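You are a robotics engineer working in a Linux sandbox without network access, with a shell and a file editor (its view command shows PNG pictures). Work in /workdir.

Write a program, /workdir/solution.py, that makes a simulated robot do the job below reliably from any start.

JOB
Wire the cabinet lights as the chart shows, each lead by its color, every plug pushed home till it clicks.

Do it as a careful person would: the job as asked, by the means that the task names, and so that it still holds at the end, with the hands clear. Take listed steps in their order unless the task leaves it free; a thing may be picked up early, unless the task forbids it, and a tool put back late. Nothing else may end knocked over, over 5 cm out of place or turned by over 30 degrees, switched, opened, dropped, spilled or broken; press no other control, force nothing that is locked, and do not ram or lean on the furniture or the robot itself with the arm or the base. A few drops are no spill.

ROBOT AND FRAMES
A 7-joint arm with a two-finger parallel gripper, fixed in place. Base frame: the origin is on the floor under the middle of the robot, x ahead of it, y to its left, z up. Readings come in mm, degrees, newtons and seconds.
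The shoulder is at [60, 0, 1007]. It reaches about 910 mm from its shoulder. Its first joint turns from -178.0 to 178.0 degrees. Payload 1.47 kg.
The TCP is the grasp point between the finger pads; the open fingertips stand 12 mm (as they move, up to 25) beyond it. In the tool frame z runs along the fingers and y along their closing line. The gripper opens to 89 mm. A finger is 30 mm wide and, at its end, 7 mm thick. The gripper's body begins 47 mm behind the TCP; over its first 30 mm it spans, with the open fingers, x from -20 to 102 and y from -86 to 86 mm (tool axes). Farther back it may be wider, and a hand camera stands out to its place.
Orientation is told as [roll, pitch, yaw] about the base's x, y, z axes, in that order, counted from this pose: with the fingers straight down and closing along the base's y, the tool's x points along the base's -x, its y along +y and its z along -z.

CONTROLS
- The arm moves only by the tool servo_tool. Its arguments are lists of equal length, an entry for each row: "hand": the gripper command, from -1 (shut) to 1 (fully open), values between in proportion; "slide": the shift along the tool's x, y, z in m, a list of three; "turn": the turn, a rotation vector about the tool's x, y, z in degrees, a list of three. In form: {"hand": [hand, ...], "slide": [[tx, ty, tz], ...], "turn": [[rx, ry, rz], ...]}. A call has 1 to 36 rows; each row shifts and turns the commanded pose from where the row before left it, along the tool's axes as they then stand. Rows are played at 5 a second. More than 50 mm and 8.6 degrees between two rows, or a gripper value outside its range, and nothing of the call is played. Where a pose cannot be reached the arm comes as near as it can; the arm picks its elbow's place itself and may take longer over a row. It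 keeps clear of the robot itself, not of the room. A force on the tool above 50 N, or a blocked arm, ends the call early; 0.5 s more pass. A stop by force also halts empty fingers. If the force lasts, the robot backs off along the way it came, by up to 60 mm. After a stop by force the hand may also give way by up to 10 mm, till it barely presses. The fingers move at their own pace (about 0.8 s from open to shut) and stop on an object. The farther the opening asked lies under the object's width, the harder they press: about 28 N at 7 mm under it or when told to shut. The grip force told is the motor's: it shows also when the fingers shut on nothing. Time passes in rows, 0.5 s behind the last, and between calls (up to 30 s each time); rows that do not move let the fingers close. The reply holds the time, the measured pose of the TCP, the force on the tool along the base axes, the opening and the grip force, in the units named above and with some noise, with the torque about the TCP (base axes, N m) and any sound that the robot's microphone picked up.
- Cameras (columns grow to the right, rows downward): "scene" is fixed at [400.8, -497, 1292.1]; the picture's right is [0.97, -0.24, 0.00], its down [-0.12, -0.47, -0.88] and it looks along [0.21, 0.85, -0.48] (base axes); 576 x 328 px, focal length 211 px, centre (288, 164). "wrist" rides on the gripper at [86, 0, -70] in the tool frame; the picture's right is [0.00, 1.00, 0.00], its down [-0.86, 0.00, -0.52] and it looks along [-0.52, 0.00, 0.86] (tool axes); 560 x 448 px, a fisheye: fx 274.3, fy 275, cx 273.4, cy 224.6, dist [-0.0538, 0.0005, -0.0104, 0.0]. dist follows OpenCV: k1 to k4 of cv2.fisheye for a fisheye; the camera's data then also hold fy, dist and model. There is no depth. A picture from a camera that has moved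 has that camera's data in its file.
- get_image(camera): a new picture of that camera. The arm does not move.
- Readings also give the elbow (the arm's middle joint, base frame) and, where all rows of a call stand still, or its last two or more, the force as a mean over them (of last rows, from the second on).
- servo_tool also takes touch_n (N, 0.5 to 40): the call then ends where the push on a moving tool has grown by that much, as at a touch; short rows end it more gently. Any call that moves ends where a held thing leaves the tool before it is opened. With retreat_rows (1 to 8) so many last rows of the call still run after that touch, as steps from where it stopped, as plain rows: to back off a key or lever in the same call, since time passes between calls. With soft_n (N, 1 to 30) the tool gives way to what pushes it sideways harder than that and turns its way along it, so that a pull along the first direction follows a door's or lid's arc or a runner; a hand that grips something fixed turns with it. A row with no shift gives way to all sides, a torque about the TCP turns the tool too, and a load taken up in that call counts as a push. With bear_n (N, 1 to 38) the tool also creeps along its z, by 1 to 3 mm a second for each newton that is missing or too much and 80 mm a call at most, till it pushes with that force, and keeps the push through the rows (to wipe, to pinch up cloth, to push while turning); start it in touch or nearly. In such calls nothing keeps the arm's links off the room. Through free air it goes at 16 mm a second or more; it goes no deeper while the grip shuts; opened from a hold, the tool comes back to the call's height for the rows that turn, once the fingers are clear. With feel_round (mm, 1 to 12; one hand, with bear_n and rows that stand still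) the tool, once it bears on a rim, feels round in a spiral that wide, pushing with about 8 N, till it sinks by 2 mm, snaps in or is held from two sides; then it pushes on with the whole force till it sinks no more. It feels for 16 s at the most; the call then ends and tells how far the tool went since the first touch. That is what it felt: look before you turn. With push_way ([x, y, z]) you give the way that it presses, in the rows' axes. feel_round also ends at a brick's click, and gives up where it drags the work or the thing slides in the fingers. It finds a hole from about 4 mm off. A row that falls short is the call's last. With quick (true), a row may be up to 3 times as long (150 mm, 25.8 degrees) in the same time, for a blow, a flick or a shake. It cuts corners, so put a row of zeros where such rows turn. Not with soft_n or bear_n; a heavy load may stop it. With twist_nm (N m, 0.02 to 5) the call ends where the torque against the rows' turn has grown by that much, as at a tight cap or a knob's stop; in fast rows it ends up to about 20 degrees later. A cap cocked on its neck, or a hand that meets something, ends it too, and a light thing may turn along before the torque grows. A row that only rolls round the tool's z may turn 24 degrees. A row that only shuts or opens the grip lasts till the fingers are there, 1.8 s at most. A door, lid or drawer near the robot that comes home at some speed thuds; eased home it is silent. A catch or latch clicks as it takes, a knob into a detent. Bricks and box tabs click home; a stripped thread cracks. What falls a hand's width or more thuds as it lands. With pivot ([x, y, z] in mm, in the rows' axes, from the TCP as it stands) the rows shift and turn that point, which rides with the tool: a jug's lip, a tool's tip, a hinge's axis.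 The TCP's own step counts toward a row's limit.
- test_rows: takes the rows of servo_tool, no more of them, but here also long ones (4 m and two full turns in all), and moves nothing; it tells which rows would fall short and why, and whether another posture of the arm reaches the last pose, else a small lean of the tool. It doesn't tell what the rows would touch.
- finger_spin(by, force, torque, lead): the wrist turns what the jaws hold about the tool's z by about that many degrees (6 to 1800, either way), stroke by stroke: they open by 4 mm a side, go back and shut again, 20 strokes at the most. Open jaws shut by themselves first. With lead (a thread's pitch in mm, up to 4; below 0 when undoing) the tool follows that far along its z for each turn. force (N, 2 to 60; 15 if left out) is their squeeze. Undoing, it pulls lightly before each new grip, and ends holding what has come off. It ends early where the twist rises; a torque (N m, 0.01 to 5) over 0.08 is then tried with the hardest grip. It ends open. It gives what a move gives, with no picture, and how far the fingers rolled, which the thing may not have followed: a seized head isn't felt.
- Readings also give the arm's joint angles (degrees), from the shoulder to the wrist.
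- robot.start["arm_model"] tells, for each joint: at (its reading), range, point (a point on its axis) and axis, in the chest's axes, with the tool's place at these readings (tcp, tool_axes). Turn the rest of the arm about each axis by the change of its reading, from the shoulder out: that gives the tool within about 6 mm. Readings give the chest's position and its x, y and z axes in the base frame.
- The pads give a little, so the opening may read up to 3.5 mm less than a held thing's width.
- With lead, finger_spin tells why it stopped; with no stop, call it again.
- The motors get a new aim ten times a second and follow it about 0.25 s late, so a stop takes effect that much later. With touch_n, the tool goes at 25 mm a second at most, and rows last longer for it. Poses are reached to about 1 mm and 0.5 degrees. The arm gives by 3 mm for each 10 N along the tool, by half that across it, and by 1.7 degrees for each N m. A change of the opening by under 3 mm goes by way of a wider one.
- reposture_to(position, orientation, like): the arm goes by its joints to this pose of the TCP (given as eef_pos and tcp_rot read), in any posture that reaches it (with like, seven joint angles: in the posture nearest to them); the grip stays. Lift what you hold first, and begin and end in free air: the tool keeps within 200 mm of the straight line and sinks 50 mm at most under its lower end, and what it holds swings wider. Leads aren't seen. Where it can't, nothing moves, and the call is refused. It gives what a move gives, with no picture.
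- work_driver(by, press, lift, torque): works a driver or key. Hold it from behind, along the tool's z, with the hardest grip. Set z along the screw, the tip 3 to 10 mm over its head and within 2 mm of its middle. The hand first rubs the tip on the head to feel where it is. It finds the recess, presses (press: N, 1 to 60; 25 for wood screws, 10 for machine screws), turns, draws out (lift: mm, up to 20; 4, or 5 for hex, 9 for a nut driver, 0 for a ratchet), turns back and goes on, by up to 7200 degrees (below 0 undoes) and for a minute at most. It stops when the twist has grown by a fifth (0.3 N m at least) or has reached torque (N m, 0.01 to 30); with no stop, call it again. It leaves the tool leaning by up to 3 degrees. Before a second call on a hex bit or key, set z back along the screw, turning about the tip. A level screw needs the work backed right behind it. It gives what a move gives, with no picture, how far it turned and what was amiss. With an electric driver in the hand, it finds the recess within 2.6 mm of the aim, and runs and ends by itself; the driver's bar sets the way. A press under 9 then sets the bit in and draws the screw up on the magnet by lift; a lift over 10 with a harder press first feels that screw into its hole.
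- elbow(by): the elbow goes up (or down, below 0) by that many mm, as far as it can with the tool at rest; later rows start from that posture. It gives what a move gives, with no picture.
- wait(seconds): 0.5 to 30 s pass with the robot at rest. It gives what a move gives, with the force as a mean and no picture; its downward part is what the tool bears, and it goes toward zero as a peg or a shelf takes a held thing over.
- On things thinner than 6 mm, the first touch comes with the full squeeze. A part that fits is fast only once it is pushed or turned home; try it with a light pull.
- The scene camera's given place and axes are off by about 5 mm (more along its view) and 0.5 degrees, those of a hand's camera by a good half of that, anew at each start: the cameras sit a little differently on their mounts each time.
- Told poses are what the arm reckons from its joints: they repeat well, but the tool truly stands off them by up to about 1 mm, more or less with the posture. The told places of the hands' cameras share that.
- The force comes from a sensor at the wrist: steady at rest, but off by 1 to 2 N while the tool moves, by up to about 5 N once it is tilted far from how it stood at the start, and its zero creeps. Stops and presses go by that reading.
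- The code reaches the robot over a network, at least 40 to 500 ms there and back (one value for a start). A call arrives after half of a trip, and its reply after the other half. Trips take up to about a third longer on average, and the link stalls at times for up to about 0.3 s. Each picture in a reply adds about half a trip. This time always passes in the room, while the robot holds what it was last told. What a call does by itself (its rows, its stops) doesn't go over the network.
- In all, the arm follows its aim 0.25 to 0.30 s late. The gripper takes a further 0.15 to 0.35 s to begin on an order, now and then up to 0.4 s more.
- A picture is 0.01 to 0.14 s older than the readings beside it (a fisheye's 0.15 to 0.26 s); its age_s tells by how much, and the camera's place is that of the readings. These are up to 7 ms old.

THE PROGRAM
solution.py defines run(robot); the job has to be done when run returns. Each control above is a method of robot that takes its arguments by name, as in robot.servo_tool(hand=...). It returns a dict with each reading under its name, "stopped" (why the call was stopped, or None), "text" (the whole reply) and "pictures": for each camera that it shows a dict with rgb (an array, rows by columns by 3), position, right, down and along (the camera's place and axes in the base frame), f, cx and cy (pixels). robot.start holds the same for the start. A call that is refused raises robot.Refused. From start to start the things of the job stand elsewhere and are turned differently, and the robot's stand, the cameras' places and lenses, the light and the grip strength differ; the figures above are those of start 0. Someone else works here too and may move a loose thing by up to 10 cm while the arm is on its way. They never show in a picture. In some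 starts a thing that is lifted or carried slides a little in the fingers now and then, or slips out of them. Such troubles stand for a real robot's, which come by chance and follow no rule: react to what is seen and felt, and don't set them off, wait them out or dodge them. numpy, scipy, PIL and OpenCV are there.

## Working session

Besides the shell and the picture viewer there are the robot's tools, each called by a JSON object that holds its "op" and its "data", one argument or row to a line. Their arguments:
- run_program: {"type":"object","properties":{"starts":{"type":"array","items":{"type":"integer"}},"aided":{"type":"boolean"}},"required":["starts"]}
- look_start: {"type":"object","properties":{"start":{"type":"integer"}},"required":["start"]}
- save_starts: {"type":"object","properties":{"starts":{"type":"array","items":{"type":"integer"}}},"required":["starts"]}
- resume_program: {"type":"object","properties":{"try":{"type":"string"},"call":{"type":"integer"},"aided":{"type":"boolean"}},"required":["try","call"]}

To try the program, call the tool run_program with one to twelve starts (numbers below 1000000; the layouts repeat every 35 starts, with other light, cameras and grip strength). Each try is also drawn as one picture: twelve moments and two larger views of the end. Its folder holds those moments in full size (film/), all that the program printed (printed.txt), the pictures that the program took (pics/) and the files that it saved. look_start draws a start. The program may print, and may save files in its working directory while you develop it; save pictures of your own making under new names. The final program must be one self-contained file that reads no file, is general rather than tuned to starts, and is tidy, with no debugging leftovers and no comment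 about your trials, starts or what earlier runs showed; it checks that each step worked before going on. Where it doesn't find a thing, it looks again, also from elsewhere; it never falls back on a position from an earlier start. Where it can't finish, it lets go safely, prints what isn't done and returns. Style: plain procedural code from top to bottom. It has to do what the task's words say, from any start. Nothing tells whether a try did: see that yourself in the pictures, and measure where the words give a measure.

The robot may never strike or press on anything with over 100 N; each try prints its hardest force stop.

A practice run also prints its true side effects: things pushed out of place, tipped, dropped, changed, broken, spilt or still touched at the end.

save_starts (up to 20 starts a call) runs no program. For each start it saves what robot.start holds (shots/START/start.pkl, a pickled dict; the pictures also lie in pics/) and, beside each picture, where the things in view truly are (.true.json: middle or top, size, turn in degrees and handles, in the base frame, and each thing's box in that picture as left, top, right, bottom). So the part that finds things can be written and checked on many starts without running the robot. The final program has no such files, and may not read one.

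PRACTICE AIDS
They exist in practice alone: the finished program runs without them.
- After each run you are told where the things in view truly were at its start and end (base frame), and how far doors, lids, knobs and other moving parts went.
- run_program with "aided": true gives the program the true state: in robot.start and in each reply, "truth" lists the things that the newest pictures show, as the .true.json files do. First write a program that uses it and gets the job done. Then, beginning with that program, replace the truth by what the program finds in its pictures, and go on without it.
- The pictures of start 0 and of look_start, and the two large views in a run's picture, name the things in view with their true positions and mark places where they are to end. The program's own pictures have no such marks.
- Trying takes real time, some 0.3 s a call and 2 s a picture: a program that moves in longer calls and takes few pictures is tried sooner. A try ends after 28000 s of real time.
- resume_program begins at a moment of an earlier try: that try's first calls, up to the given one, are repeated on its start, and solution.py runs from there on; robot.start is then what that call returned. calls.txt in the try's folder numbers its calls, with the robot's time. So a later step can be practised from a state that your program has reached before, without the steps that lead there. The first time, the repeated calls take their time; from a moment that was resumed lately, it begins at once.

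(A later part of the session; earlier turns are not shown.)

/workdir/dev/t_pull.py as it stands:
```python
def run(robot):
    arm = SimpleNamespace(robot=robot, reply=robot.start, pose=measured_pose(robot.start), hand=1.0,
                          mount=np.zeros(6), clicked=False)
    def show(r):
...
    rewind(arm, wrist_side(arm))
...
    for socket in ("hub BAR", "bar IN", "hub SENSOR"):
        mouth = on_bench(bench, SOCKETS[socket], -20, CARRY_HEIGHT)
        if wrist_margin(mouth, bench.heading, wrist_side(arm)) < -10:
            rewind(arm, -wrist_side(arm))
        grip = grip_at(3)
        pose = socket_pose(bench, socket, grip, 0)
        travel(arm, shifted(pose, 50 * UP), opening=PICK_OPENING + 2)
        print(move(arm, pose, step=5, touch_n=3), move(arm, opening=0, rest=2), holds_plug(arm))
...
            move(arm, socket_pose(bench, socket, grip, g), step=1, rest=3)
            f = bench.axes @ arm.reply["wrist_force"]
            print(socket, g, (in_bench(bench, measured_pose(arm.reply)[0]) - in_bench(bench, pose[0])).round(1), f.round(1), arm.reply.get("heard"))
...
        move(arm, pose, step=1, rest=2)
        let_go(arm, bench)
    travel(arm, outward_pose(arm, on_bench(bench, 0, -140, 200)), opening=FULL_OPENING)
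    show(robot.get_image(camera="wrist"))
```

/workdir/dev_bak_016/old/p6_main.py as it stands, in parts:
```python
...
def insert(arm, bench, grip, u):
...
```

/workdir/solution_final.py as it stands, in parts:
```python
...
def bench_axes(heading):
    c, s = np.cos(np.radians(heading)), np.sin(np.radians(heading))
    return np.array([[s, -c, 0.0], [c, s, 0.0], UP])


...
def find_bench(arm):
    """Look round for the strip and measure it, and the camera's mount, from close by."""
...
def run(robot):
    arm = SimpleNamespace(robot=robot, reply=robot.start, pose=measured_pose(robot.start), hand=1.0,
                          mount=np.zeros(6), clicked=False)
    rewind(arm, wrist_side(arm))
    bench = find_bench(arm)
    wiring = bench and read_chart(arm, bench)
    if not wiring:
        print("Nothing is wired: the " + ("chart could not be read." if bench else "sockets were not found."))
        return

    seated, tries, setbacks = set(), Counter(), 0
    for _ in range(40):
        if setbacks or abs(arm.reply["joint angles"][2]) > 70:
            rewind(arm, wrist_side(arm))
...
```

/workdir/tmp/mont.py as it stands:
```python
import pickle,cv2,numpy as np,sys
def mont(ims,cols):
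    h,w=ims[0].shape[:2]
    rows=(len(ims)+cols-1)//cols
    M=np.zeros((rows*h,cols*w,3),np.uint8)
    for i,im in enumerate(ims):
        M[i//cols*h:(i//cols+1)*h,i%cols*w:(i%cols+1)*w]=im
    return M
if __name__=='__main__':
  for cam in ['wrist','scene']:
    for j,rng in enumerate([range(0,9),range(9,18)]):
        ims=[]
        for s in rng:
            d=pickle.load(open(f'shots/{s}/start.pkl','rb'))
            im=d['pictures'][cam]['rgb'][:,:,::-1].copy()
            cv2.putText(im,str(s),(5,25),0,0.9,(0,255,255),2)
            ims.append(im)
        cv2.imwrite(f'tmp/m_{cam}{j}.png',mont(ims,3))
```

{"op": "resume_program", "data": {
  "try": "018_start83312",
  "call": 227,
  "aided": true
}}

```text
start 83312: the program crashed; ended at 516 s after 26 calls; force stops 0; side effects: none; picture: runs/019_start83312/film.png
truly, at the start (base frame, mm): red lead middle [99.0, 541.0, 743.0]; red plug middle [188.0, 625.0, 747.0], turned -79.0 degrees; red plug middle [212.0, 496.0, 747.0], turned -79.0 degrees; green lead middle [301.0, 348.0, 744.0]; green plug middle [329.0, 472.0, 747.0], turned -46.0 degrees; green plug middle [420.0, 375.0, 747.0], turned -44.0 degrees; yellow lead middle [303.0, 346.0, 743.0]; yellow plug middle [384.0, 442.0, 747.0], turned -72.0 degrees; yellow plug middle [419.0, 314.0, 747.0], turned -72.0 degrees; blue lead middle [516.0, 52.0, 743.0]; blue plug middle [551.0, 169.0, 747.0], turned -49.0 degrees; blue plug middle [638.0, 69.0, 747.0], turned -49.0 degrees
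truly, at the end (base frame, mm): red lead middle [278.0, 468.0, 759.0]; green lead middle [327.0, 410.0, 757.0]; green plug middle [448.0, 434.0, 776.0], turned -45.0 degrees; yellow lead middle [453.0, 286.0, 756.0]; yellow plug middle [502.0, 377.0, 776.0], turned -49.0 degrees; yellow plug middle [577.0, 302.0, 776.0], turned -47.0 degrees; blue lead middle [533.0, 250.0, 767.0]; blue plug middle [475.0, 404.0, 776.0], turned -45.0 degrees; blue plug middle [687.0, 192.0, 776.0], turned -45.0 degrees
 [14.0, 14.0, 46.0], 'yaw': -49.0, 'tilt': 90, 'foot_top_z': [769.0, 783.0]}, {'name': 'yellow plug', 'centre': [577.0, 302.0, 776.0], 'size': [14.0, 14.0, 46.0], 'yaw': -47.0, 'tilt': 90, 'foot_top_z': [769.0, 783.0]}]
[{'name': 'yellow plug', 'centre': [502.0, 377.0, 776.0], 'size': [14.0, 14.0, 46.0], 'yaw': -49.0, 'tilt': 90, 'foot_top_z': [769.0, 783.0]}, {'name': 'yellow plug', 'centre': [577.0, 302.0, 776.0], 'size': [14.0, 14.0, 46.0], 'yaw': -47.0, 'tilt': 90, 'foot_top_z': [769.0, 783.0]}]
[{'name': 'yellow plug', 'centre': [502.0, 377.0, 776.0], 'size': [14.0, 14.0, 46.0], 'yaw': -49.0, 'tilt': 90, 'foot_top_z': [769.0, 783.0]}, {'name': 'yellow plug', 'centre': [577.0, 302.0, 776.0], 'size': [14.0, 14.0, 46.0], 'yaw': -47.0, 'tilt': 90, 'foot_top_z': [769.0, 783.0]}]
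[{'name': 'yellow plug', 'centre': [502.0, 377.0, 776.0], 'size': [14.0, 14.0, 46.0], 'yaw': -49.0, 'tilt': 90, 'foot_top_z': [769.0, 783.0]}, {'name': 'yellow plug', 'centre': [577.0, 302.0, 776.0], 'size': [14.0, 14.0, 46.0], 'yaw': -47.0, 'tilt': 90, 'foot_top_z': [769.0, 783.0]}]
[{'name': 'yellow plug', 'centre': [502.0, 377.0, 776.0], 'size': [14.0, 14.0, 46.0], 'yaw': -49.0, 'tilt': 90, 'foot_top_z': [769.0, 783.0]}, {'name': 'yellow plug', 'centre': [577.0, 302.0, 776.0], 'size': [14.0, 14.0, 46.0], 'yaw': -47.0, 'tilt': 90, 'foot_top_z': [769.0, 783.0]}]
[{'name': 'yellow plug', 'centre': [502.0, 377.0, 776.0], 'size': [14.0, 14.0, 46.0], 'yaw': -49.0, 'tilt': 90, 'foot_top_z': [769.0, 783.0]}, {'name': 'yellow plug', 'centre': [577.0, 302.0, 776.0], 'size': [14.0, 14.0, 46.0], 'yaw': -47.0, 'tilt': 90, 'foot_top_z': [769.0, 783.0]}]
[{'name': 'yellow plug', 'centre': [502.0, 377.0, 776.0], 'size': [14.0, 14.0, 46.0], 'yaw': -49.0, 'tilt': 90, 'foot_top_z': [769.0, 783.0]}, {'name': 'yellow plug', 'centre': [577.0, 302.0, 776.0], 'size': [14.0, 14.0, 46.0], 'yaw': -47.0, 'tilt': 90, 'foot_top_z': [769.0, 783.0]}]
Traceback (most recent call last):
  File "solution.py", line 859, in run
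    mouth = on_bench(bench, SOCKETS[socket], -20, CARRY_HEIGHT)
  File "solution.py", line 145, in on_bench
    return bench.origin + np.stack(np.broadcast_arrays(u, v, z), axis=-1) @ bench.axes
           ^^^^^^^^^^^^
AttributeError: 'NoneType' object has no attribute 'origin'
```

```bash
cd /workdir && cmp solution_final.py runs/018_start83312/solution.py && echo "final copy = tested version" && python3 - <<'EOF'
s=open('dev/t_pull.py').read()
s=s.replace('''    for _ in range(8):
        show(robot.get_image(camera="wrist"))
''','')
s=s.replace('''        print([(t.get("name"), t.get("middle"), t.get("turn")) if "turn" in t else t for t in r["truth"] if "yellow plug" in str(t.get("name"))])''',
'''        print([(t["centre"], t["yaw"]) for t in r["truth"] if t["name"] == "yellow plug"])''')
s=s.replace('    bench = find_bench(arm)\n','    bench = SimpleNamespace(origin=np.array([470.1, 427.3, 740.0]), heading=45.0, axes=bench_axes(45.0))\n')
s=s.replace('(0.5, 1, 1.5, 2, 2.5, 3, 3.5, 4)','(1, 2, 3, 4)').replace('> 9: break','> 5: break')
s+='    show(robot.get_image(camera="wrist"))\n'
open('dev/t_pull.py','w').write(s)
EOF
cat solution_final.py dev/t_pull.py > solution.py && python3 -m py_compile solution.py && cat dev/t_pull.py
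```

```text
final copy = tested version

def run(robot):
    arm = SimpleNamespace(robot=robot, reply=robot.start, pose=measured_pose(robot.start), hand=1.0,
                          mount=np.zeros(6), clicked=False)
    def show(r):
        print([(t["centre"], t["yaw"]) for t in r["truth"] if t["name"] == "yellow plug"])
    rewind(arm, wrist_side(arm))
    bench = SimpleNamespace(origin=np.array([470.1, 427.3, 740.0]), heading=45.0, axes=bench_axes(45.0))
    for socket in ("hub BAR", "bar IN", "hub SENSOR"):
        mouth = on_bench(bench, SOCKETS[socket], -20, CARRY_HEIGHT)
        if wrist_margin(mouth, bench.heading, wrist_side(arm)) < -10:
            rewind(arm, -wrist_side(arm))
        grip = grip_at(3)
        pose = socket_pose(bench, socket, grip, 0)
        travel(arm, shifted(pose, 50 * UP), opening=PICK_OPENING + 2)
        print(move(arm, pose, step=5, touch_n=3), move(arm, opening=0, rest=2), holds_plug(arm))
        for g in (1, 2, 3, 4):
            move(arm, socket_pose(bench, socket, grip, g), step=1, rest=3)
            f = bench.axes @ arm.reply["wrist_force"]
            print(socket, g, (in_bench(bench, measured_pose(arm.reply)[0]) - in_bench(bench, pose[0])).round(1), f.round(1), arm.reply.get("heard"))
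            if abs(f[1]) > 5: break
        move(arm, pose, step=1, rest=2)
        let_go(arm, bench)
    travel(arm, outward_pose(arm, on_bench(bench, 0, -140, 200)), opening=FULL_OPENING)
    show(robot.get_image(camera="wrist"))
```

{"op": "resume_program", "data": {
  "try": "018_start83312",
  "call": 227,
  "aided": true
}}

```text
start 83312: the program ran to its end; ended at 543 s after 34 calls; force stops 0; side effects: none; picture: runs/020_start83312/film.png
truly, at the start (base frame, mm): red lead middle [99.0, 541.0, 743.0]; red plug middle [188.0, 625.0, 747.0], turned -79.0 degrees; red plug middle [212.0, 496.0, 747.0], turned -79.0 degrees; green lead middle [301.0, 348.0, 744.0]; green plug middle [329.0, 472.0, 747.0], turned -46.0 degrees; green plug middle [420.0, 375.0, 747.0], turned -44.0 degrees; yellow lead middle [303.0, 346.0, 743.0]; yellow plug middle [384.0, 442.0, 747.0], turned -72.0 degrees; yellow plug middle [419.0, 314.0, 747.0], turned -72.0 degrees; blue lead middle [516.0, 52.0, 743.0]; blue plug middle [551.0, 169.0, 747.0], turned -49.0 degrees; blue plug middle [638.0, 69.0, 747.0], turned -49.0 degrees
truly, at the end (base frame, mm): red lead middle [278.0, 468.0, 759.0]; red plug middle [270.0, 609.0, 776.0], turned -45.0 degrees; red plug middle [418.0, 461.0, 776.0], turned -45.0 degrees; green lead middle [327.0, 410.0, 757.0]; green plug middle [353.0, 530.0, 776.0], turned -45.0 degrees; green plug middle [448.0, 434.0, 776.0], turned -45.0 degrees; yellow lead middle [454.0, 285.0, 756.0]; yellow plug middle [503.0, 376.0, 776.0], turned -45.0 degrees; yellow plug middle [577.0, 302.0, 776.0], turned -45.0 degrees; blue lead middle [533.0, 250.0, 767.0]; blue plug middle [475.0, 404.0, 776.0], turned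 -45.0 degrees; blue plug middle [687.0, 192.0, 776.0], turned -45.0 degrees; wiring chart middle [722.0, 566.0, 873.0], turned -43.0 degrees
True True True
hub BAR 1 [ 0.5  0.4 -0.5] [2.5 5.3 0. ] None
True True True
bar IN 1 [ 0.4 -0.6 -0.1] [1.9 1.9 0.2] None
bar IN 2 [ 0.5 -0.7 -0.2] [1.1 3.1 0.2] None
bar IN 3 [ 0.5 -0.7 -0.2] [2.1 5.1 0. ] None
True True True
hub SENSOR 1 [ 0.3  0.4 -0.6] [-0.5  2.9  0.1] None
hub SENSOR 2 [ 0.3  0.4 -0.7] [0.2 4.2 0.3] None
hub SENSOR 3 [ 0.3  0.4 -0.7] [-0.4  5.9  0.3] None
[([503.0, 376.0, 776.0], -45.0), ([577.0, 302.0, 776.0], -45.0)]
```

```bash
cd /workdir && cp solution_final.py solution.py && python3 - <<'EOF'
import glob,cv2,sys
sys.path.insert(0,'tmp')
from mont import mont
fs=sorted(glob.glob('runs/018_start83312/pics/*_wrist.png'))
print(len(fs))
ims=[]
for f in fs[9:-8]:
    im=cv2.resize(cv2.imread(f)[0:360,50:500],None,fx=.52,fy=.52,interpolation=cv2.INTER_AREA);cv2.putText(im,f.split('/')[-1][:3],(3,15),0,.5,(0,255,255),1);ims.append(im)
cv2.imwrite('tmp/show.png',mont(ims,8))
EOF
awk '{printf "%s:%s:%s ", $1, $2, substr($4,1,3)}' runs/018_start83312/calls.txt
```

```text
65
1:2.1:ser 2:3.3:rep 3:5.6:ser 4:5.9:get 5:8.4:ser 6:8.7:get 7:12.0:ser 8:12.3:get 9:14.9:ser 10:15.2:get 11:17.7:ser 12:18.1:get 13:20.6:ser 14:20.9:get 15:23.9:ser 16:24.2:get 17:26.6:ser 18:26.9:get 19:30.0:ser 20:30.3:get 21:34.0:ser 22:34.4:get 23:38.0:ser 24:38.3:get 25:43.3:ser 26:43.6:get 27:46.7:ser 28:47.1:get 29:50.4:ser 30:52.2:ser 31:55.5:ser 32:59.4:ser 33:61.6:ser 34:65.0:ser 35:66.3:ser 36:67.9:ser 37:69.4:ser 38:71.4:ser 39:71.8:get 40:75.1:ser 41:75.4:get 42:78.9:ser 43:79.2:get 44:83.7:ser 45:84.0:get 46:86.1:ser 47:86.5:get 48:90.1:ser 49:91.9:ser 50:95.1:ser 51:97.4:ser 52:99.7:ser 53:103.5:ser 54:104.6:ser 55:106.2:ser 56:107.7:ser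 57:109.7:ser 58:110.0:get 59:113.3:ser 60:113.6:get 61:117.1:ser 62:117.5:get 63:121.0:ser 64:121.4:get 65:123.5:ser 66:123.9:get 67:127.4:ser 68:129.2:ser 69:132.5:ser 70:139.2:ser 71:141.5:ser 72:144.8:ser 73:145.9:ser 74:147.5:ser 75:149.0:ser 76:151.4:ser 77:151.7:get 78:154.9:ser 79:155.2:get 80:158.4:ser 81:158.7:get 82:161.7:ser 83:162.1:get 84:164.3:ser 85:164.8:get 86:168.3:ser 87:170.2:ser 88:173.4:ser 89:179.3:ser 90:181.6:ser 91:184.9:ser 92:185.9:ser 93:187.6:ser 94:189.0:ser 95:191.7:ser 96:192.1:get 97:195.4:ser 98:195.8:get 99:198.9:ser 100:199.2:get 101:201.5:ser 102:201.8:get 103:204.7:ser 104:205.1:get 105:208.6:ser 106:210.2:ser 107:213.4:ser 108:222.1:ser 109:224.4:ser 110:227.8:ser 111:228.8:ser 112:230.5:ser 113:231.9:ser 114:234.2:ser 115:234.6:get 116:237.8:ser 117:238.1:get 118:241.3:ser 119:241.6:get 120:244.5:ser 121:244.8:get 122:247.3:ser 123:254.8:rep 124:256.8:ser 125:257.2:get 126:260.5:ser 127:262.1:ser 128:265.4:ser 129:270.6:ser 130:272.9:ser 131:276.4:ser 132:277.6:ser 133:279.2:ser 134:280.8:ser 135:282.9:ser 136:283.2:get 137:286.6:ser 138:286.9:get 139:290.0:ser 140:290.3:get 141:294.5:ser 142:294.8:get 143:296.9:ser 144:297.2:get 145:300.5:ser 146:302.2:ser 147:305.5:ser 148:315.8:ser 149:318.0:ser 150:321.6:ser 151:322.7:ser 152:324.4:ser 153:325.8:ser 154:328.5:ser 155:328.8:get 156:331.9:ser 157:332.2:get 158:335.2:ser 159:335.5:get 160:339.1:ser 161:339.5:get 162:344.1:ser 163:347.5:ser 164:350.0:ser 165:351.6:ser 166:357.9:ser 167:358.9:ser 168:360.8:ser 169:362.4:ser 170:366.1:ser 171:367.3:rep 172:368.9:ser 173:369.2:get 174:372.3:ser 175:372.6:get 176:375.8:ser 177:376.1:get 178:379.8:ser 179:380.2:get 180:384.8:ser 181:388.2:ser 182:390.8:ser 183:392.6:ser 184:395.6:ser 185:396.6:ser 186:398.3:ser 187:399.9:ser 188:404.0:ser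 189:405.2:rep 190:407.6:ser 191:407.9:get 192:411.0:ser 193:411.3:get 194:414.3:ser 195:414.6:get 196:418.1:ser 197:418.4:get 198:420.1:ser 199:427.5:rep 200:429.6:ser 201:430.0:get 202:433.3:ser 203:435.2:ser 204:438.5:ser 205:444.1:ser 206:446.4:ser 207:450.3:ser 208:451.3:ser 209:453.0:ser 210:454.4:ser 211:456.9:ser 212:457.1:get 213:459.2:ser 214:459.5:get 215:461.7:ser 216:462.1:get 217:463.7:ser 218:464.1:get 219:465.8:ser 220:466.1:get 221:467.8:ser 222:468.1:get 223:470.2:ser 224:470.5:get 225:472.9:ser 226:473.2:get 227:476.1:ser 
```

View /workdir/tmp/show.png

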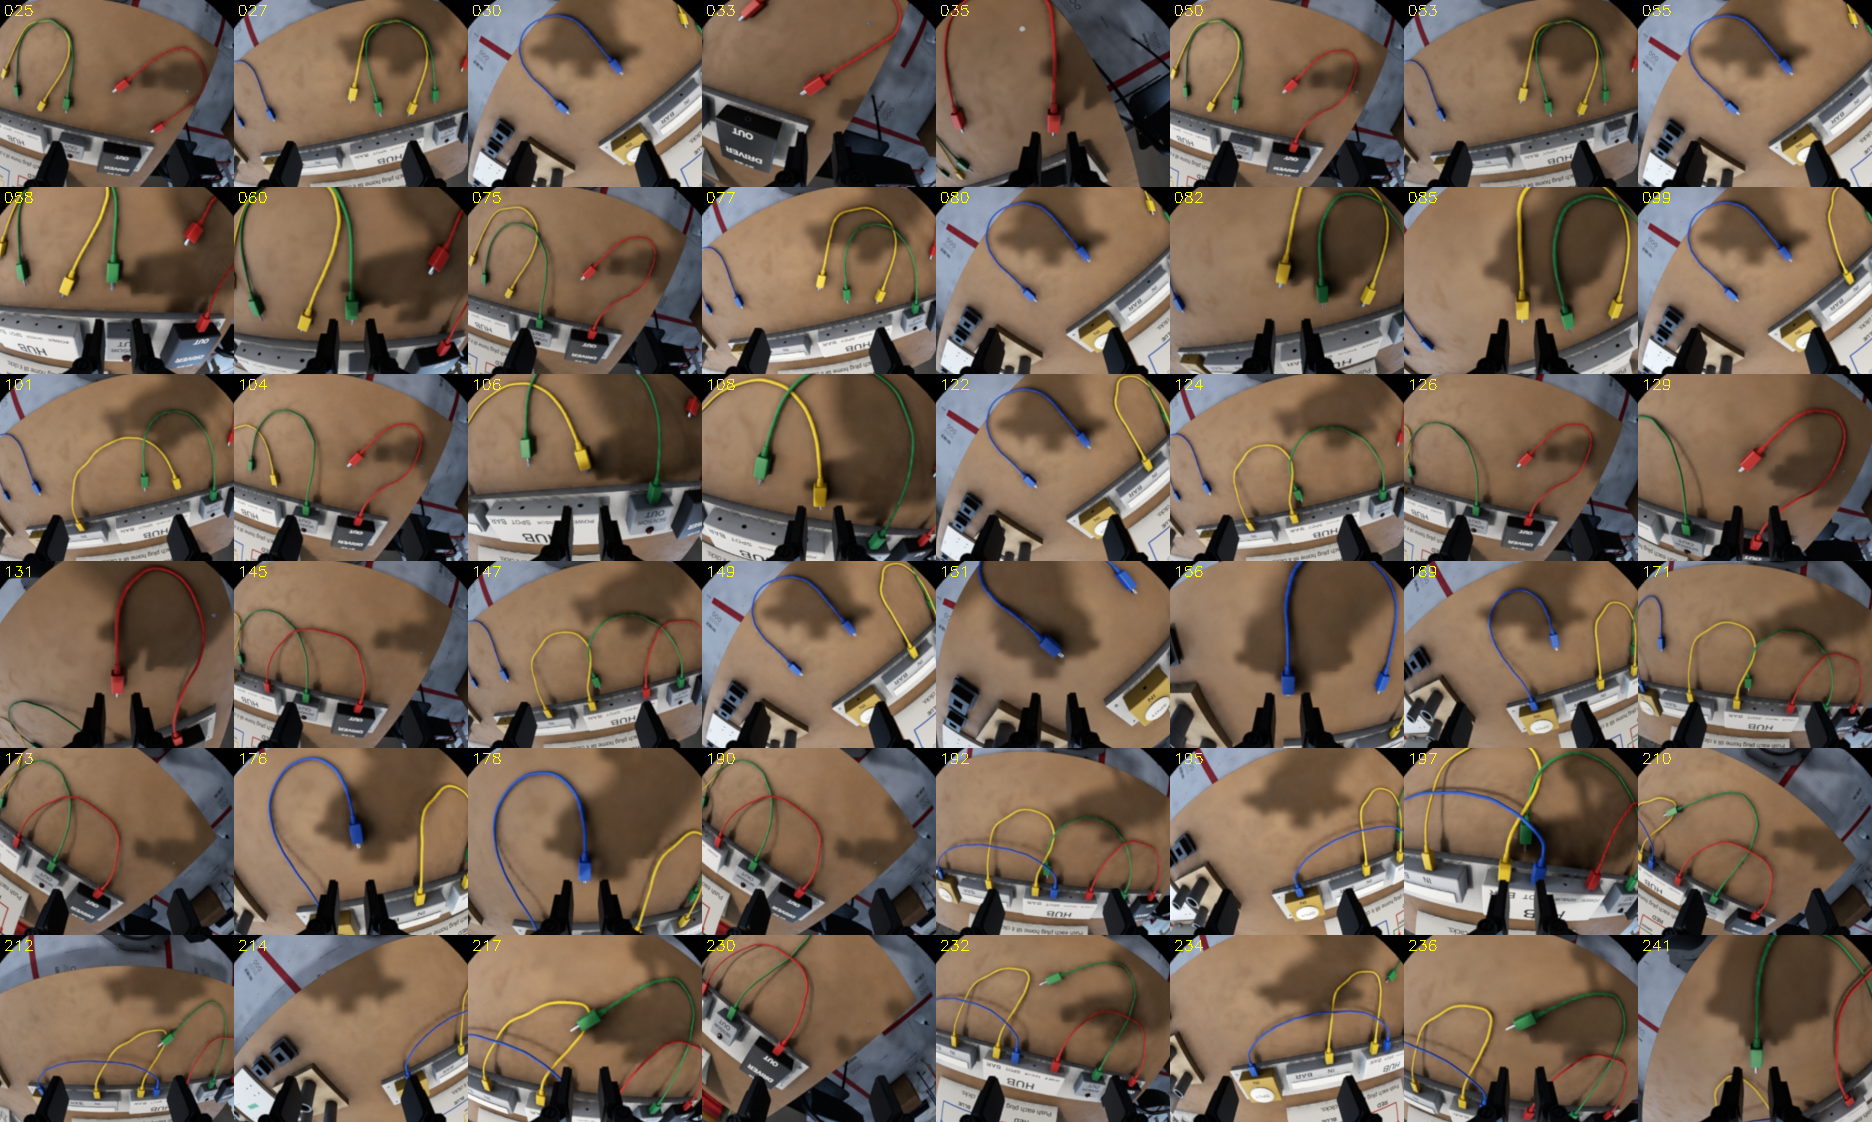

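```bash
cd /workdir && cmp solution.py solution_final.py && echo same
```

```text
same
```

{"op": "run_program", "data": {
  "starts": [285618,766323,687582,919934,178905,942938,975714,564949,329350,309024,648365,855369]
}}

```text
start 285618: the program ran to its end; ended at 391 s after 189 calls; force stops 0; side effects: none; picture: runs/021_start285618/film.png
truly, at the start (base frame, mm): red lead middle [329.0, 286.0, 744.0]; red plug middle [325.0, 409.0, 747.0], turned -31.0 degrees; red plug middle [439.0, 341.0, 747.0], turned -31.0 degrees; green lead middle [391.0, 265.0, 743.0]; green plug middle [387.0, 390.0, 747.0], turned -30.0 degrees; green plug middle [501.0, 323.0, 747.0], turned -30.0 degrees; yellow lead middle [513.0, 159.0, 743.0]; yellow plug middle [523.0, 281.0, 747.0], turned -37.0 degrees; yellow plug middle [628.0, 201.0, 747.0], turned -37.0 degrees; blue lead middle [659.0, 25.0, 743.0]; blue plug middle [648.0, 147.0, 747.0], turned -27.0 degrees; blue plug middle [766.0, 86.0, 747.0], turned -27.0 degrees; wiring chart middle [720.0, 606.0, 873.0], turned -30.0 degrees
truly, at the end (base frame, mm): red lead middle [385.0, 433.0, 759.0]; red plug middle [376.0, 574.0, 776.0], turned -45.0 degrees; red plug middle [524.0, 425.0, 776.0], turned -45.0 degrees; green lead middle [433.0, 374.0, 757.0]; green plug middle [459.0, 494.0, 776.0], turned -45.0 degrees; green plug middle [554.0, 399.0, 776.0], turned -45.0 degrees; yellow lead middle [573.0, 232.0, 757.0]; yellow plug middle [609.0, 341.0, 776.0], turned -45.0 degrees; yellow plug middle [684.0, 266.0, 776.0], turned -45.0 degrees; blue lead middle [639.0, 215.0, 768.0]; blue plug middle [581.0, 369.0, 776.0], turned -45.0 degrees; blue plug middle [793.0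, 157.0, 776.0], turned -45.0 degrees; wiring chart middle [720.0, 606.0, 873.0], turned -30.0 degrees
All eight plugs are home.

start 766323: the program ran to its end; ended at 395 s after 215 calls; force stops 0; side effects: none; picture: runs/021_start766323/film.png
truly, at the start (base frame, mm): red lead middle [267.0, 371.0, 743.0]; red plug middle [219.0, 484.0, 747.0], turned -10.0 degrees; red plug middle [350.0, 461.0, 747.0], turned -10.0 degrees; green lead middle [432.0, 220.0, 744.0]; green plug middle [455.0, 342.0, 747.0], turned -43.0 degrees; green plug middle [552.0, 253.0, 747.0], turned -43.0 degrees; yellow lead middle [524.0, 141.0, 743.0]; yellow plug middle [503.0, 262.0, 747.0], turned -24.0 degrees; yellow plug middle [625.0, 210.0, 747.0], turned -23.0 degrees; blue lead middle [683.0, 56.0, 743.0]; blue plug middle [729.0, 170.0, 747.0], turned -55.0 degrees; blue plug middle [806.0, 62.0, 747.0], turned -55.0 degrees
truly, at the end (base frame, mm): red lead middle [384.0, 434.0, 760.0]; red plug middle [376.0, 574.0, 776.0], turned -45.0 degrees; red plug middle [524.0, 426.0, 776.0], turned -45.0 degrees; green lead middle [431.0, 376.0, 757.0]; green plug middle [459.0, 494.0, 776.0], turned -45.0 degrees; green plug middle [554.0, 399.0, 776.0], turned -45.0 degrees; yellow lead middle [575.0, 230.0, 757.0]; yellow plug middle [609.0, 341.0, 776.0], turned -45.0 degrees; yellow plug middle [683.0, 266.0, 776.0], turned -45.0 degrees; blue lead middle [639.0, 215.0, 768.0]; blue plug middle [581.0, 369.0, 776.0], turned -45.0 degrees; blue plug middle [793.0, 157.0, 776.0], turned -45.0 degrees; wiring chart middle [725.0, 636.0, 873.0], turned -33.0 degrees
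All eight plugs are home.

start 687582: the program ran to its end; ended at 513 s after 245 calls; force stops 0; side effects: none; picture: runs/021_start687582/film.png
truly, at the start (base frame, mm): red lead middle [38.0, 424.0, 742.0]; red plug middle [92.0, 535.0, 747.0], turned -58.0 degrees; red plug middle [160.0, 422.0, 747.0], turned -58.0 degrees; green lead middle [153.0, 413.0, 743.0]; green plug middle [227.0, 513.0, 747.0], turned -69.0 degrees; green plug middle [275.0, 390.0, 747.0], turned -69.0 degrees; yellow lead middle [363.0, 264.0, 743.0]; yellow plug middle [384.0, 385.0, 747.0], turned -43.0 degrees; yellow plug middle [482.0, 295.0, 747.0], turned -42.0 degrees; blue lead middle [371.0, 189.0, 744.0]; blue plug middle [423.0, 300.0, 747.0], turned -58.0 degrees; blue plug middle [493.0, 188.0, 747.0], turned -57.0 degrees
truly, at the end (base frame, mm): red lead middle [205.0, 471.0, 760.0]; red plug middle [199.0, 609.0, 776.0], turned -45.0 degrees; red plug middle [348.0, 461.0, 776.0], turned -45.0 degrees; green lead middle [247.0, 418.0, 757.0]; green plug middle [282.0, 530.0, 776.0], turned -45.0 degrees; green plug middle [377.0, 434.0, 776.0], turned -46.0 degrees; yellow lead middle [398.0, 266.0, 757.0]; yellow plug middle [432.0, 376.0, 776.0], turned -45.0 degrees; yellow plug middle [507.0, 302.0, 776.0], turned -45.0 degrees; blue lead middle [462.0, 250.0, 768.0]; blue plug middle [404.0, 404.0, 776.0], turned -45.0 degrees; blue plug middle [616.0, 192.0, 776.0], turned -45.0 degrees; wiring chart middle [548.0, 656.0, 873.0], turned -58.0 degrees
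All eight plugs are home.

start 919934: the program ran to its end; ended at 501 s after 277 calls; force stops 0; side effects: none; picture: runs/021_start919934/film.png
truly, at the start (base frame, mm): red lead middle [100.0, 439.0, 742.0]; red plug middle [93.0, 561.0, 747.0], turned -29.0 degrees; red plug middle [208.0, 497.0, 747.0], turned -29.0 degrees; green lead middle [316.0, 271.0, 744.0]; green plug middle [343.0, 393.0, 747.0], turned -45.0 degrees; green plug middle [437.0, 300.0, 747.0], turned -45.0 degrees; yellow lead middle [297.0, 388.0, 743.0]; yellow plug middle [374.0, 484.0, 747.0], turned -71.0 degrees; yellow plug middle [416.0, 359.0, 747.0], turned -71.0 degrees; blue lead middle [503.0, 92.0, 743.0]; blue plug middle [537.0, 210.0, 747.0], turned -49.0 degrees; blue plug middle [625.0, 110.0, 747.0], turned -49.0 degrees
truly, at the end (base frame, mm): red lead middle [243.0, 505.0, 758.0]; red plug middle [234.0, 645.0, 776.0], turned -45.0 degrees; red plug middle [383.0, 496.0, 776.0], turned -45.0 degrees; green lead middle [303.0, 435.0, 757.0]; green plug middle [317.0, 565.0, 776.0], turned -45.0 degrees; green plug middle [413.0, 470.0, 776.0], turned -45.0 degrees; yellow lead middle [297.0, 388.0, 743.0]; yellow plug middle [374.0, 484.0, 747.0], turned -71.0 degrees; yellow plug middle [416.0, 359.0, 747.0], turned -71.0 degrees; blue lead middle [503.0, 92.0, 743.0]; blue plug middle [537.0, 210.0, 747.0], turned -49.0 degrees; blue plug middle [625.0, 110.0, 747.0], turned -49.0 degrees; wiring chart middle [629.0, 684.0, 873.0], turned -42.0 degrees
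Not plugged in: blue in hub SPOT, yellow in hub BAR, yellow in bar IN, blue in spot IN

start 178905: the program ran to its end; ended at 438 s after 209 calls; force stops 0; side effects: none; picture: runs/021_start178905/film.png
truly, at the start (base frame, mm): red lead middle [133.0, 537.0, 743.0]; red plug middle [193.0, 644.0, 747.0], turned -62.0 degrees; red plug middle [256.0, 528.0, 747.0], turned -62.0 degrees; green lead middle [261.0, 387.0, 743.0]; green plug middle [302.0, 505.0, 747.0], turned -51.0 degrees; green plug middle [384.0, 401.0, 747.0], turned -51.0 degrees; yellow lead middle [279.0, 315.0, 744.0]; yellow plug middle [344.0, 420.0, 747.0], turned -64.0 degrees; yellow plug middle [401.0, 301.0, 747.0], turned -64.0 degrees; blue lead middle [458.0, 210.0, 743.0]; blue plug middle [544.0, 296.0, 747.0], turned -78.0 degrees; blue plug middle [573.0, 167.0, 747.0], turned -78.0 degrees; wiring chart middle [642.0, 609.0, 873.0], turned -41.0 degrees
truly, at the end (base frame, mm): red lead middle [242.0, 504.0, 759.0]; red plug middle [234.0, 645.0, 776.0], turned -45.0 degrees; red plug middle [383.0, 496.0, 776.0], turned -45.0 degrees; green lead middle [293.0, 443.0, 757.0]; green plug middle [317.0, 565.0, 776.0], turned -45.0 degrees; green plug middle [413.0, 470.0, 776.0], turned -45.0 degrees; yellow lead middle [432.0, 303.0, 756.0]; yellow plug middle [468.0, 411.0, 776.0], turned -45.0 degrees; yellow plug middle [542.0, 337.0, 776.0], turned -45.0 degrees; blue lead middle [497.0, 286.0, 768.0]; blue plug middle [440.0, 440.0, 776.0], turned -45.0 degrees; blue plug middle [652.0, 228.0, 776.0], turned -45.0 degrees; wiring chart middle [642.0, 609.0, 873.0], turned -41.0 degrees
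All eight plugs are home.

start 942938: the program ran to its end; ended at 430 s after 225 calls; force stops 0; side effects: none; picture: runs/021_start942938/film.png
truly, at the start (base frame, mm): red lead middle [130.0, 385.0, 743.0]; red plug middle [216.0, 473.0, 747.0], turned -77.0 degrees; red plug middle [246.0, 344.0, 747.0], turned -77.0 degrees; green lead middle [289.0, 224.0, 743.0]; green plug middle [353.0, 330.0, 747.0], turned -63.0 degrees; green plug middle [413.0, 213.0, 747.0], turned -68.0 degrees; yellow lead middle [378.0, 163.0, 744.0]; yellow plug middle [393.0, 285.0, 747.0], turned -40.0 degrees; yellow plug middle [494.0, 200.0, 747.0], turned -40.0 degrees; blue lead middle [393.0, 9.0, 735.0]; blue plug middle [475.0, 97.0, 747.0], turned -67.0 degrees; blue plug middle [505.0, -3.0, 747.0], turned -71.0 degrees; leg socket middle [739.0, -201.0, 758.0], turned -45.0 degrees
truly, at the end (base frame, mm): red lead middle [313.0, 364.0, 758.0]; red plug middle [305.0, 503.0, 776.0], turned -45.0 degrees; red plug middle [454.0, 355.0, 776.0], turned -45.0 degrees; green lead middle [369.0, 298.0, 757.0]; green plug middle [388.0, 424.0, 776.0], turned -45.0 degrees; green plug middle [484.0, 328.0, 776.0], turned -45.0 degrees; yellow lead middle [504.0, 160.0, 756.0]; yellow plug middle [538.0, 270.0, 775.0], turned -45.0 degrees; yellow plug middle [613.0, 196.0, 776.0], turned -45.0 degrees; blue lead middle [568.0, 145.0, 767.0]; blue plug middle [510.0, 298.0, 776.0], turned -45.0 degrees; blue plug middle [722.0, 86.0, 776.0], turned -45.0 degrees; wiring chart middle [718.0, 479.0, 873.0], turned -53.0 degrees
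All eight plugs are home.

start 975714: the program ran to its end; ended at 391 s after 212 calls; force stops 0; side effects: none; picture: runs/021_start975714/film.png
truly, at the start (base frame, mm): red lead middle [214.0, 338.0, 743.0]; red plug middle [228.0, 452.0, 747.0], turned -45.0 degrees; red plug middle [336.0, 379.0, 747.0], turned -42.0 degrees; green lead middle [265.0, 356.0, 743.0]; green plug middle [323.0, 465.0, 747.0], turned -59.0 degrees; green plug middle [390.0, 351.0, 747.0], turned -59.0 degrees; yellow lead middle [426.0, 272.0, 743.0]; yellow plug middle [460.0, 389.0, 747.0], turned -49.0 degrees; yellow plug middle [547.0, 290.0, 747.0], turned -49.0 degrees; blue lead middle [529.0, 107.0, 743.0]; blue plug middle [549.0, 228.0, 747.0], turned -42.0 degrees; blue plug middle [647.0, 140.0, 747.0], turned -42.0 degrees
truly, at the end (base frame, mm): red lead middle [278.0, 468.0, 759.0]; red plug middle [270.0, 609.0, 776.0], turned -45.0 degrees; red plug middle [418.0, 461.0, 776.0], turned -45.0 degrees; green lead middle [327.0, 410.0, 757.0]; green plug middle [353.0, 530.0, 776.0], turned -45.0 degrees; green plug middle [448.0, 434.0, 776.0], turned -45.0 degrees; yellow lead middle [467.0, 268.0, 756.0]; yellow plug middle [503.0, 376.0, 776.0], turned -45.0 degrees; yellow plug middle [577.0, 302.0, 776.0], turned -45.0 degrees; blue lead middle [533.0, 250.0, 767.0]; blue plug middle [475.0, 404.0, 776.0], turned -45.0 degrees; blue plug middle [687.0, 192.0, 775.0], turned -45.0 degrees; wiring chart middle [559.0, 675.0, 873.0], turned -44.0 degrees
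All eight plugs are home.

start 564949: the program ran to its end; ended at 403 s after 207 calls; force stops 0; side effects: none; picture: runs/021_start564949/film.png
truly, at the start (base frame, mm): red lead middle [164.0, 500.0, 743.0]; red plug middle [237.0, 599.0, 747.0], turned -69.0 degrees; red plug middle [285.0, 476.0, 747.0], turned -69.0 degrees; green lead middle [379.0, 303.0, 743.0]; green plug middle [395.0, 427.0, 747.0], turned -39.0 degrees; green plug middle [497.0, 343.0, 747.0], turned -39.0 degrees; yellow lead middle [417.0, 310.0, 744.0]; yellow plug middle [489.0, 411.0, 747.0], turned -71.0 degrees; yellow plug middle [533.0, 287.0, 747.0], turned -71.0 degrees; blue lead middle [398.0, 158.0, 738.0]; blue plug middle [463.0, 261.0, 747.0], turned -65.0 degrees; blue plug middle [520.0, 142.0, 747.0], turned -65.0 degrees
truly, at the end (base frame, mm): red lead middle [314.0, 505.0, 757.0]; red plug middle [305.0, 645.0, 776.0], turned -45.0 degrees; red plug middle [454.0, 496.0, 776.0], turned -45.0 degrees; green lead middle [389.0, 431.0, 758.0]; green plug middle [388.0, 565.0, 776.0], turned -45.0 degrees; green plug middle [484.0, 469.0, 776.0], turned -45.0 degrees; yellow lead middle [490.0, 328.0, 759.0]; yellow plug middle [539.0, 411.0, 776.0], turned -45.0 degrees; yellow plug middle [613.0, 337.0, 776.0], turned -45.0 degrees; blue lead middle [568.0, 285.0, 766.0]; blue plug middle [510.0, 440.0, 776.0], turned -45.0 degrees; blue plug middle [722.0, 227.0, 775.0], turned -45.0 degrees; wiring chart middle [663.0, 684.0, 873.0], turned -60.0 degrees
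All eight plugs are home.

start 329350: the program ran to its end; ended at 416 s after 189 calls; force stops 0; side effects: none; picture: runs/021_start329350/film.png
truly, at the start (base frame, mm): red lead middle [200.0, 539.0, 743.0]; red plug middle [193.0, 662.0, 747.0], turned -29.0 degrees; red plug middle [308.0, 597.0, 747.0], turned -29.0 degrees; green lead middle [382.0, 306.0, 743.0]; green plug middle [425.0, 423.0, 747.0], turned -52.0 degrees; green plug middle [506.0, 319.0, 747.0], turned -52.0 degrees; yellow lead middle [432.0, 254.0, 744.0]; yellow plug middle [451.0, 376.0, 747.0], turned -42.0 degrees; yellow plug middle [549.0, 287.0, 747.0], turned -42.0 degrees; blue lead middle [520.0, 137.0, 743.0]; blue plug middle [577.0, 246.0, 747.0], turned -60.0 degrees; blue plug middle [643.0, 131.0, 747.0], turned -60.0 degrees
truly, at the end (base frame, mm): red lead middle [313.0, 505.0, 756.0]; red plug middle [305.0, 645.0, 776.0], turned -45.0 degrees; red plug middle [454.0, 496.0, 776.0], turned -45.0 degrees; green lead middle [376.0, 436.0, 757.0]; green plug middle [388.0, 565.0, 776.0], turned -45.0 degrees; green plug middle [484.0, 470.0, 776.0], turned -45.0 degrees; yellow lead middle [486.0, 343.0, 760.0]; yellow plug middle [538.0, 412.0, 776.0], turned -45.0 degrees; yellow plug middle [613.0, 337.0, 776.0], turned -45.0 degrees; blue lead middle [568.0, 286.0, 767.0]; blue plug middle [510.0, 440.0, 776.0], turned -45.0 degrees; blue plug middle [722.0, 228.0, 776.0], turned -45.0 degrees; wiring chart middle [704.0, 596.0, 873.0], turned -46.0 degrees
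All eight plugs are home.

start 309024: the program ran to its end; ended at 344 s after 189 calls; force stops 0; side effects: none; picture: runs/021_start309024/film.png
truly, at the start (base frame, mm): red lead middle [146.0, 411.0, 743.0]; red plug middle [165.0, 532.0, 747.0], turned -41.0 degrees; red plug middle [264.0, 445.0, 747.0], turned -41.0 degrees; green lead middle [333.0, 280.0, 743.0]; green plug middle [341.0, 404.0, 747.0], turned -35.0 degrees; green plug middle [448.0, 328.0, 747.0], turned -35.0 degrees; yellow lead middle [356.0, 136.0, 744.0]; yellow plug middle [417.0, 243.0, 747.0], turned -62.0 degrees; yellow plug middle [478.0, 126.0, 747.0], turned -62.0 degrees; blue lead middle [455.0, 101.0, 743.0]; blue plug middle [465.0, 223.0, 747.0], turned -37.0 degrees; blue plug middle [570.0, 142.0, 747.0], turned -37.0 degrees; leg socket middle [704.0, -166.0, 758.0], turned -45.0 degrees; leg tube middle [774.0, -95.0, 791.0], turned -45.0 degrees
truly, at the end (base frame, mm): red lead middle [277.0, 399.0, 758.0]; red plug middle [270.0, 539.0, 776.0], turned -45.0 degrees; red plug middle [418.0, 390.0, 776.0], turned -45.0 degrees; green lead middle [328.0, 338.0, 757.0]; green plug middle [353.0, 459.0, 776.0], turned -45.0 degrees; green plug middle [448.0, 364.0, 776.0], turned -45.0 degrees; yellow lead middle [469.0, 195.0, 757.0]; yellow plug middle [503.0, 305.0, 776.0], turned -45.0 degrees; yellow plug middle [577.0, 231.0, 776.0], turned -45.0 degrees; blue lead middle [533.0, 181.0, 764.0]; blue plug middle [475.0, 334.0, 776.0], turned -45.0 degrees; blue plug middle [687.0, 122.0, 776.0], turned -45.0 degrees; wiring chart middle [595.0, 563.0, 873.0], turned -42.0 degrees
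All eight plugs are home.

start 648365: the program ran to its end; ended at 462 s after 235 calls; force stops 0; side effects: none; picture: runs/021_start648365/film.png
truly, at the start (base frame, mm): red lead middle [362.0, 315.0, 743.0]; red plug middle [398.0, 433.0, 747.0], turned -49.0 degrees; red plug middle [483.0, 332.0, 747.0], turned -50.0 degrees; green lead middle [365.0, 241.0, 744.0]; green plug middle [382.0, 363.0, 747.0], turned -41.0 degrees; green plug middle [485.0, 279.0, 747.0], turned -41.0 degrees; yellow lead middle [517.0, 54.0, 743.0]; yellow plug middle [490.0, 174.0, 747.0], turned -20.0 degrees; yellow plug middle [614.0, 128.0, 747.0], turned -20.0 degrees; blue lead middle [768.0, -53.0, 743.0]; blue plug middle [732.0, 65.0, 747.0], turned -16.0 degrees; blue plug middle [859.0, 29.0, 747.0], turned -16.0 degrees; leg socket middle [810.0, -201.0, 758.0], turned -45.0 degrees; leg tube middle [880.0, -131.0, 791.0], turned -45.0 degrees
truly, at the end (base frame, mm): red lead middle [385.0, 363.0, 757.0]; red plug middle [376.0, 503.0, 776.0], turned -45.0 degrees; red plug middle [524.0, 355.0, 776.0], turned -45.0 degrees; green lead middle [433.0, 303.0, 757.0]; green plug middle [459.0, 424.0, 776.0], turned -45.0 degrees; green plug middle [554.0, 328.0, 776.0], turned -45.0 degrees; yellow lead middle [573.0, 162.0, 756.0]; yellow plug middle [609.0, 270.0, 776.0], turned -45.0 degrees; yellow plug middle [684.0, 196.0, 776.0], turned -45.0 degrees; blue lead middle [641.0, 147.0, 768.0]; blue plug middle [793.0, 86.0, 776.0], turned -45.0 degrees; blue plug middle [581.0, 298.0, 776.0], turned -45.0 degrees; wiring chart middle [765.0, 443.0, 873.0], turned -41.0 degrees
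All eight plugs are home.

start 855369: the program ran to its end; ended at 444 s after 207 calls; force stops 0; side effects: none; picture: runs/021_start855369/film.png
truly, at the start (base frame, mm): red lead middle [388.0, 273.0, 743.0]; red plug middle [381.0, 396.0, 747.0], turned -29.0 degrees; red plug middle [496.0, 331.0, 747.0], turned -30.0 degrees; green lead middle [407.0, 213.0, 744.0]; green plug middle [417.0, 338.0, 747.0], turned -36.0 degrees; green plug middle [523.0, 259.0, 747.0], turned -37.0 degrees; yellow lead middle [525.0, 58.0, 743.0]; yellow plug middle [505.0, 179.0, 747.0], turned -23.0 degrees; yellow plug middle [626.0, 126.0, 747.0], turned -24.0 degrees; blue lead middle [548.0, -11.0, 744.0]; blue plug middle [532.0, 111.0, 747.0], turned -25.0 degrees; blue plug middle [652.0, 54.0, 747.0], turned -25.0 degrees
truly, at the end (base frame, mm): red lead middle [384.0, 364.0, 756.0]; red plug middle [376.0, 503.0, 776.0], turned -45.0 degrees; red plug middle [524.0, 355.0, 776.0], turned -45.0 degrees; green lead middle [433.0, 304.0, 758.0]; green plug middle [459.0, 424.0, 776.0], turned -45.0 degrees; green plug middle [554.0, 328.0, 776.0], turned -45.0 degrees; yellow lead middle [574.0, 161.0, 757.0]; yellow plug middle [609.0, 270.0, 776.0], turned -45.0 degrees; yellow plug middle [683.0, 196.0, 776.0], turned -45.0 degrees; blue lead middle [639.0, 144.0, 768.0]; blue plug middle [581.0, 298.0, 776.0], turned -45.0 degrees; blue plug middle [793.0, 86.0, 776.0], turned -45.0 degrees; wiring chart middle [787.0, 513.0, 873.0], turned -51.0 degrees
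All eight plugs are home.
```

```bash
cd /workdir && python3 - <<'EOF'
import glob,cv2,sys
sys.path.insert(0,'tmp')
from mont import mont
fs=sorted(glob.glob('runs/021_start919934/pics/*_wrist.png'))
print(len(fs), [f.split('/')[-1][:3] for f in fs])
ims=[]
for f in fs[:20]+fs[29:45]:
    im=cv2.resize(cv2.imread(f)[0:380,30:520],None,fx=.62,fy=.62,interpolation=cv2.INTER_AREA);cv2.putText(im,f.split('/')[-1][:3],(3,15),0,.5,(0,255,255),1);ims.append(im)
cv2.imwrite('tmp/show.png',mont(ims,6))
EOF
awk '{printf "%s:%s ", $1, substr($4,1,3)}' runs/021_start919934/calls.txt | cut -c1-1300
```

```text
109 ['000', '005', '007', '010', '012', '015', '017', '020', '022', '025', '027', '030', '033', '035', '051', '053', '056', '058', '061', '076', '078', '081', '083', '086', '100', '102', '104', '107', '109', '122', '124', '127', '129', '134', '136', '138', '140', '145', '147', '150', '152', '156', '158', '161', '163', '167', '170', '172', '174', '176', '179', '181', '183', '185', '187', '189', '191', '194', '196', '198', '200', '202', '204', '206', '209', '213', '215', '217', '220', '224', '226', '228', '230', '235', '237', '239', '241', '246', '248', '250', '252', '256', '259', '261', '263', '267', '269', '272', '274', '278', '280', '282', '284', '287', '289', '291', '293', '295', '297', '299', '301', '303', '305', '308', '310', '312', '314', '316', '318']
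1:ser 2:rep 3:ser 4:get 5:ser 6:get 7:ser 8:get 9:ser 10:get 11:ser 12:get 13:ser 14:get 15:ser 16:get 17:ser 18:get 19:ser 20:get 21:ser 22:get 23:ser 24:get 25:ser 26:get 27:ser 28:get 29:ser 30:ser 31:ser 32:ser 33:ser 34:ser 35:ser 36:ser 37:ser 38:ser 39:get 40:ser 41:get 42:ser 43:get 44:ser 45:get 46:ser 47:get 48:ser 49:ser 50:ser 51:ser 52:ser 53:ser 54:ser 55:ser 56:ser 57:ser 58:get 59:ser 60:get 61:ser 62:get 63:ser 64:get 65:ser 66:get 67:ser 68:ser 69:ser 70:ser 71:ser 72:ser 73:ser 74:ser 75:ser 76:ser 77:get 78:ser 79:get 80:ser 81:get 82:ser 83:get 84:ser 85:get 86:ser 87:ser 88:ser 89:ser 90:ser 91:ser 92:ser 93:ser 94:ser 95:ser 96:get 97:ser 98:get 99:ser 100:get 101:ser 102:get 103:ser 104:rep 105:ser 106:get 107:ser 108:get 109:ser 110:get 111:ser 112:get 113:ser 114:rep 115:ser 116:get 117:ser 118:get 119:ser 120:get 121:ser 122:get 123:ser 124:rep 125:ser 126:get 127:ser 128:get 129:ser 130:get 131:ser 132:get 133:ser 134:rep 135:ser 136:get 137:ser 138:get 139:ser 140:get 141:ser 142:get 143:ser 144:get 145:ser 146:get 147:ser 148:get 149:ser 150:get 151:ser 152:get 153:ser 154:get 155:ser 156:get 157:ser 158:get 159:ser 160:get 161:ser 162:get 163:ser 164:get 165:ser 166:get 167:ser 168:get 169:ser 170:get 171:ser 172:get 173:ser 174:get 175:ser 176:rep 
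```

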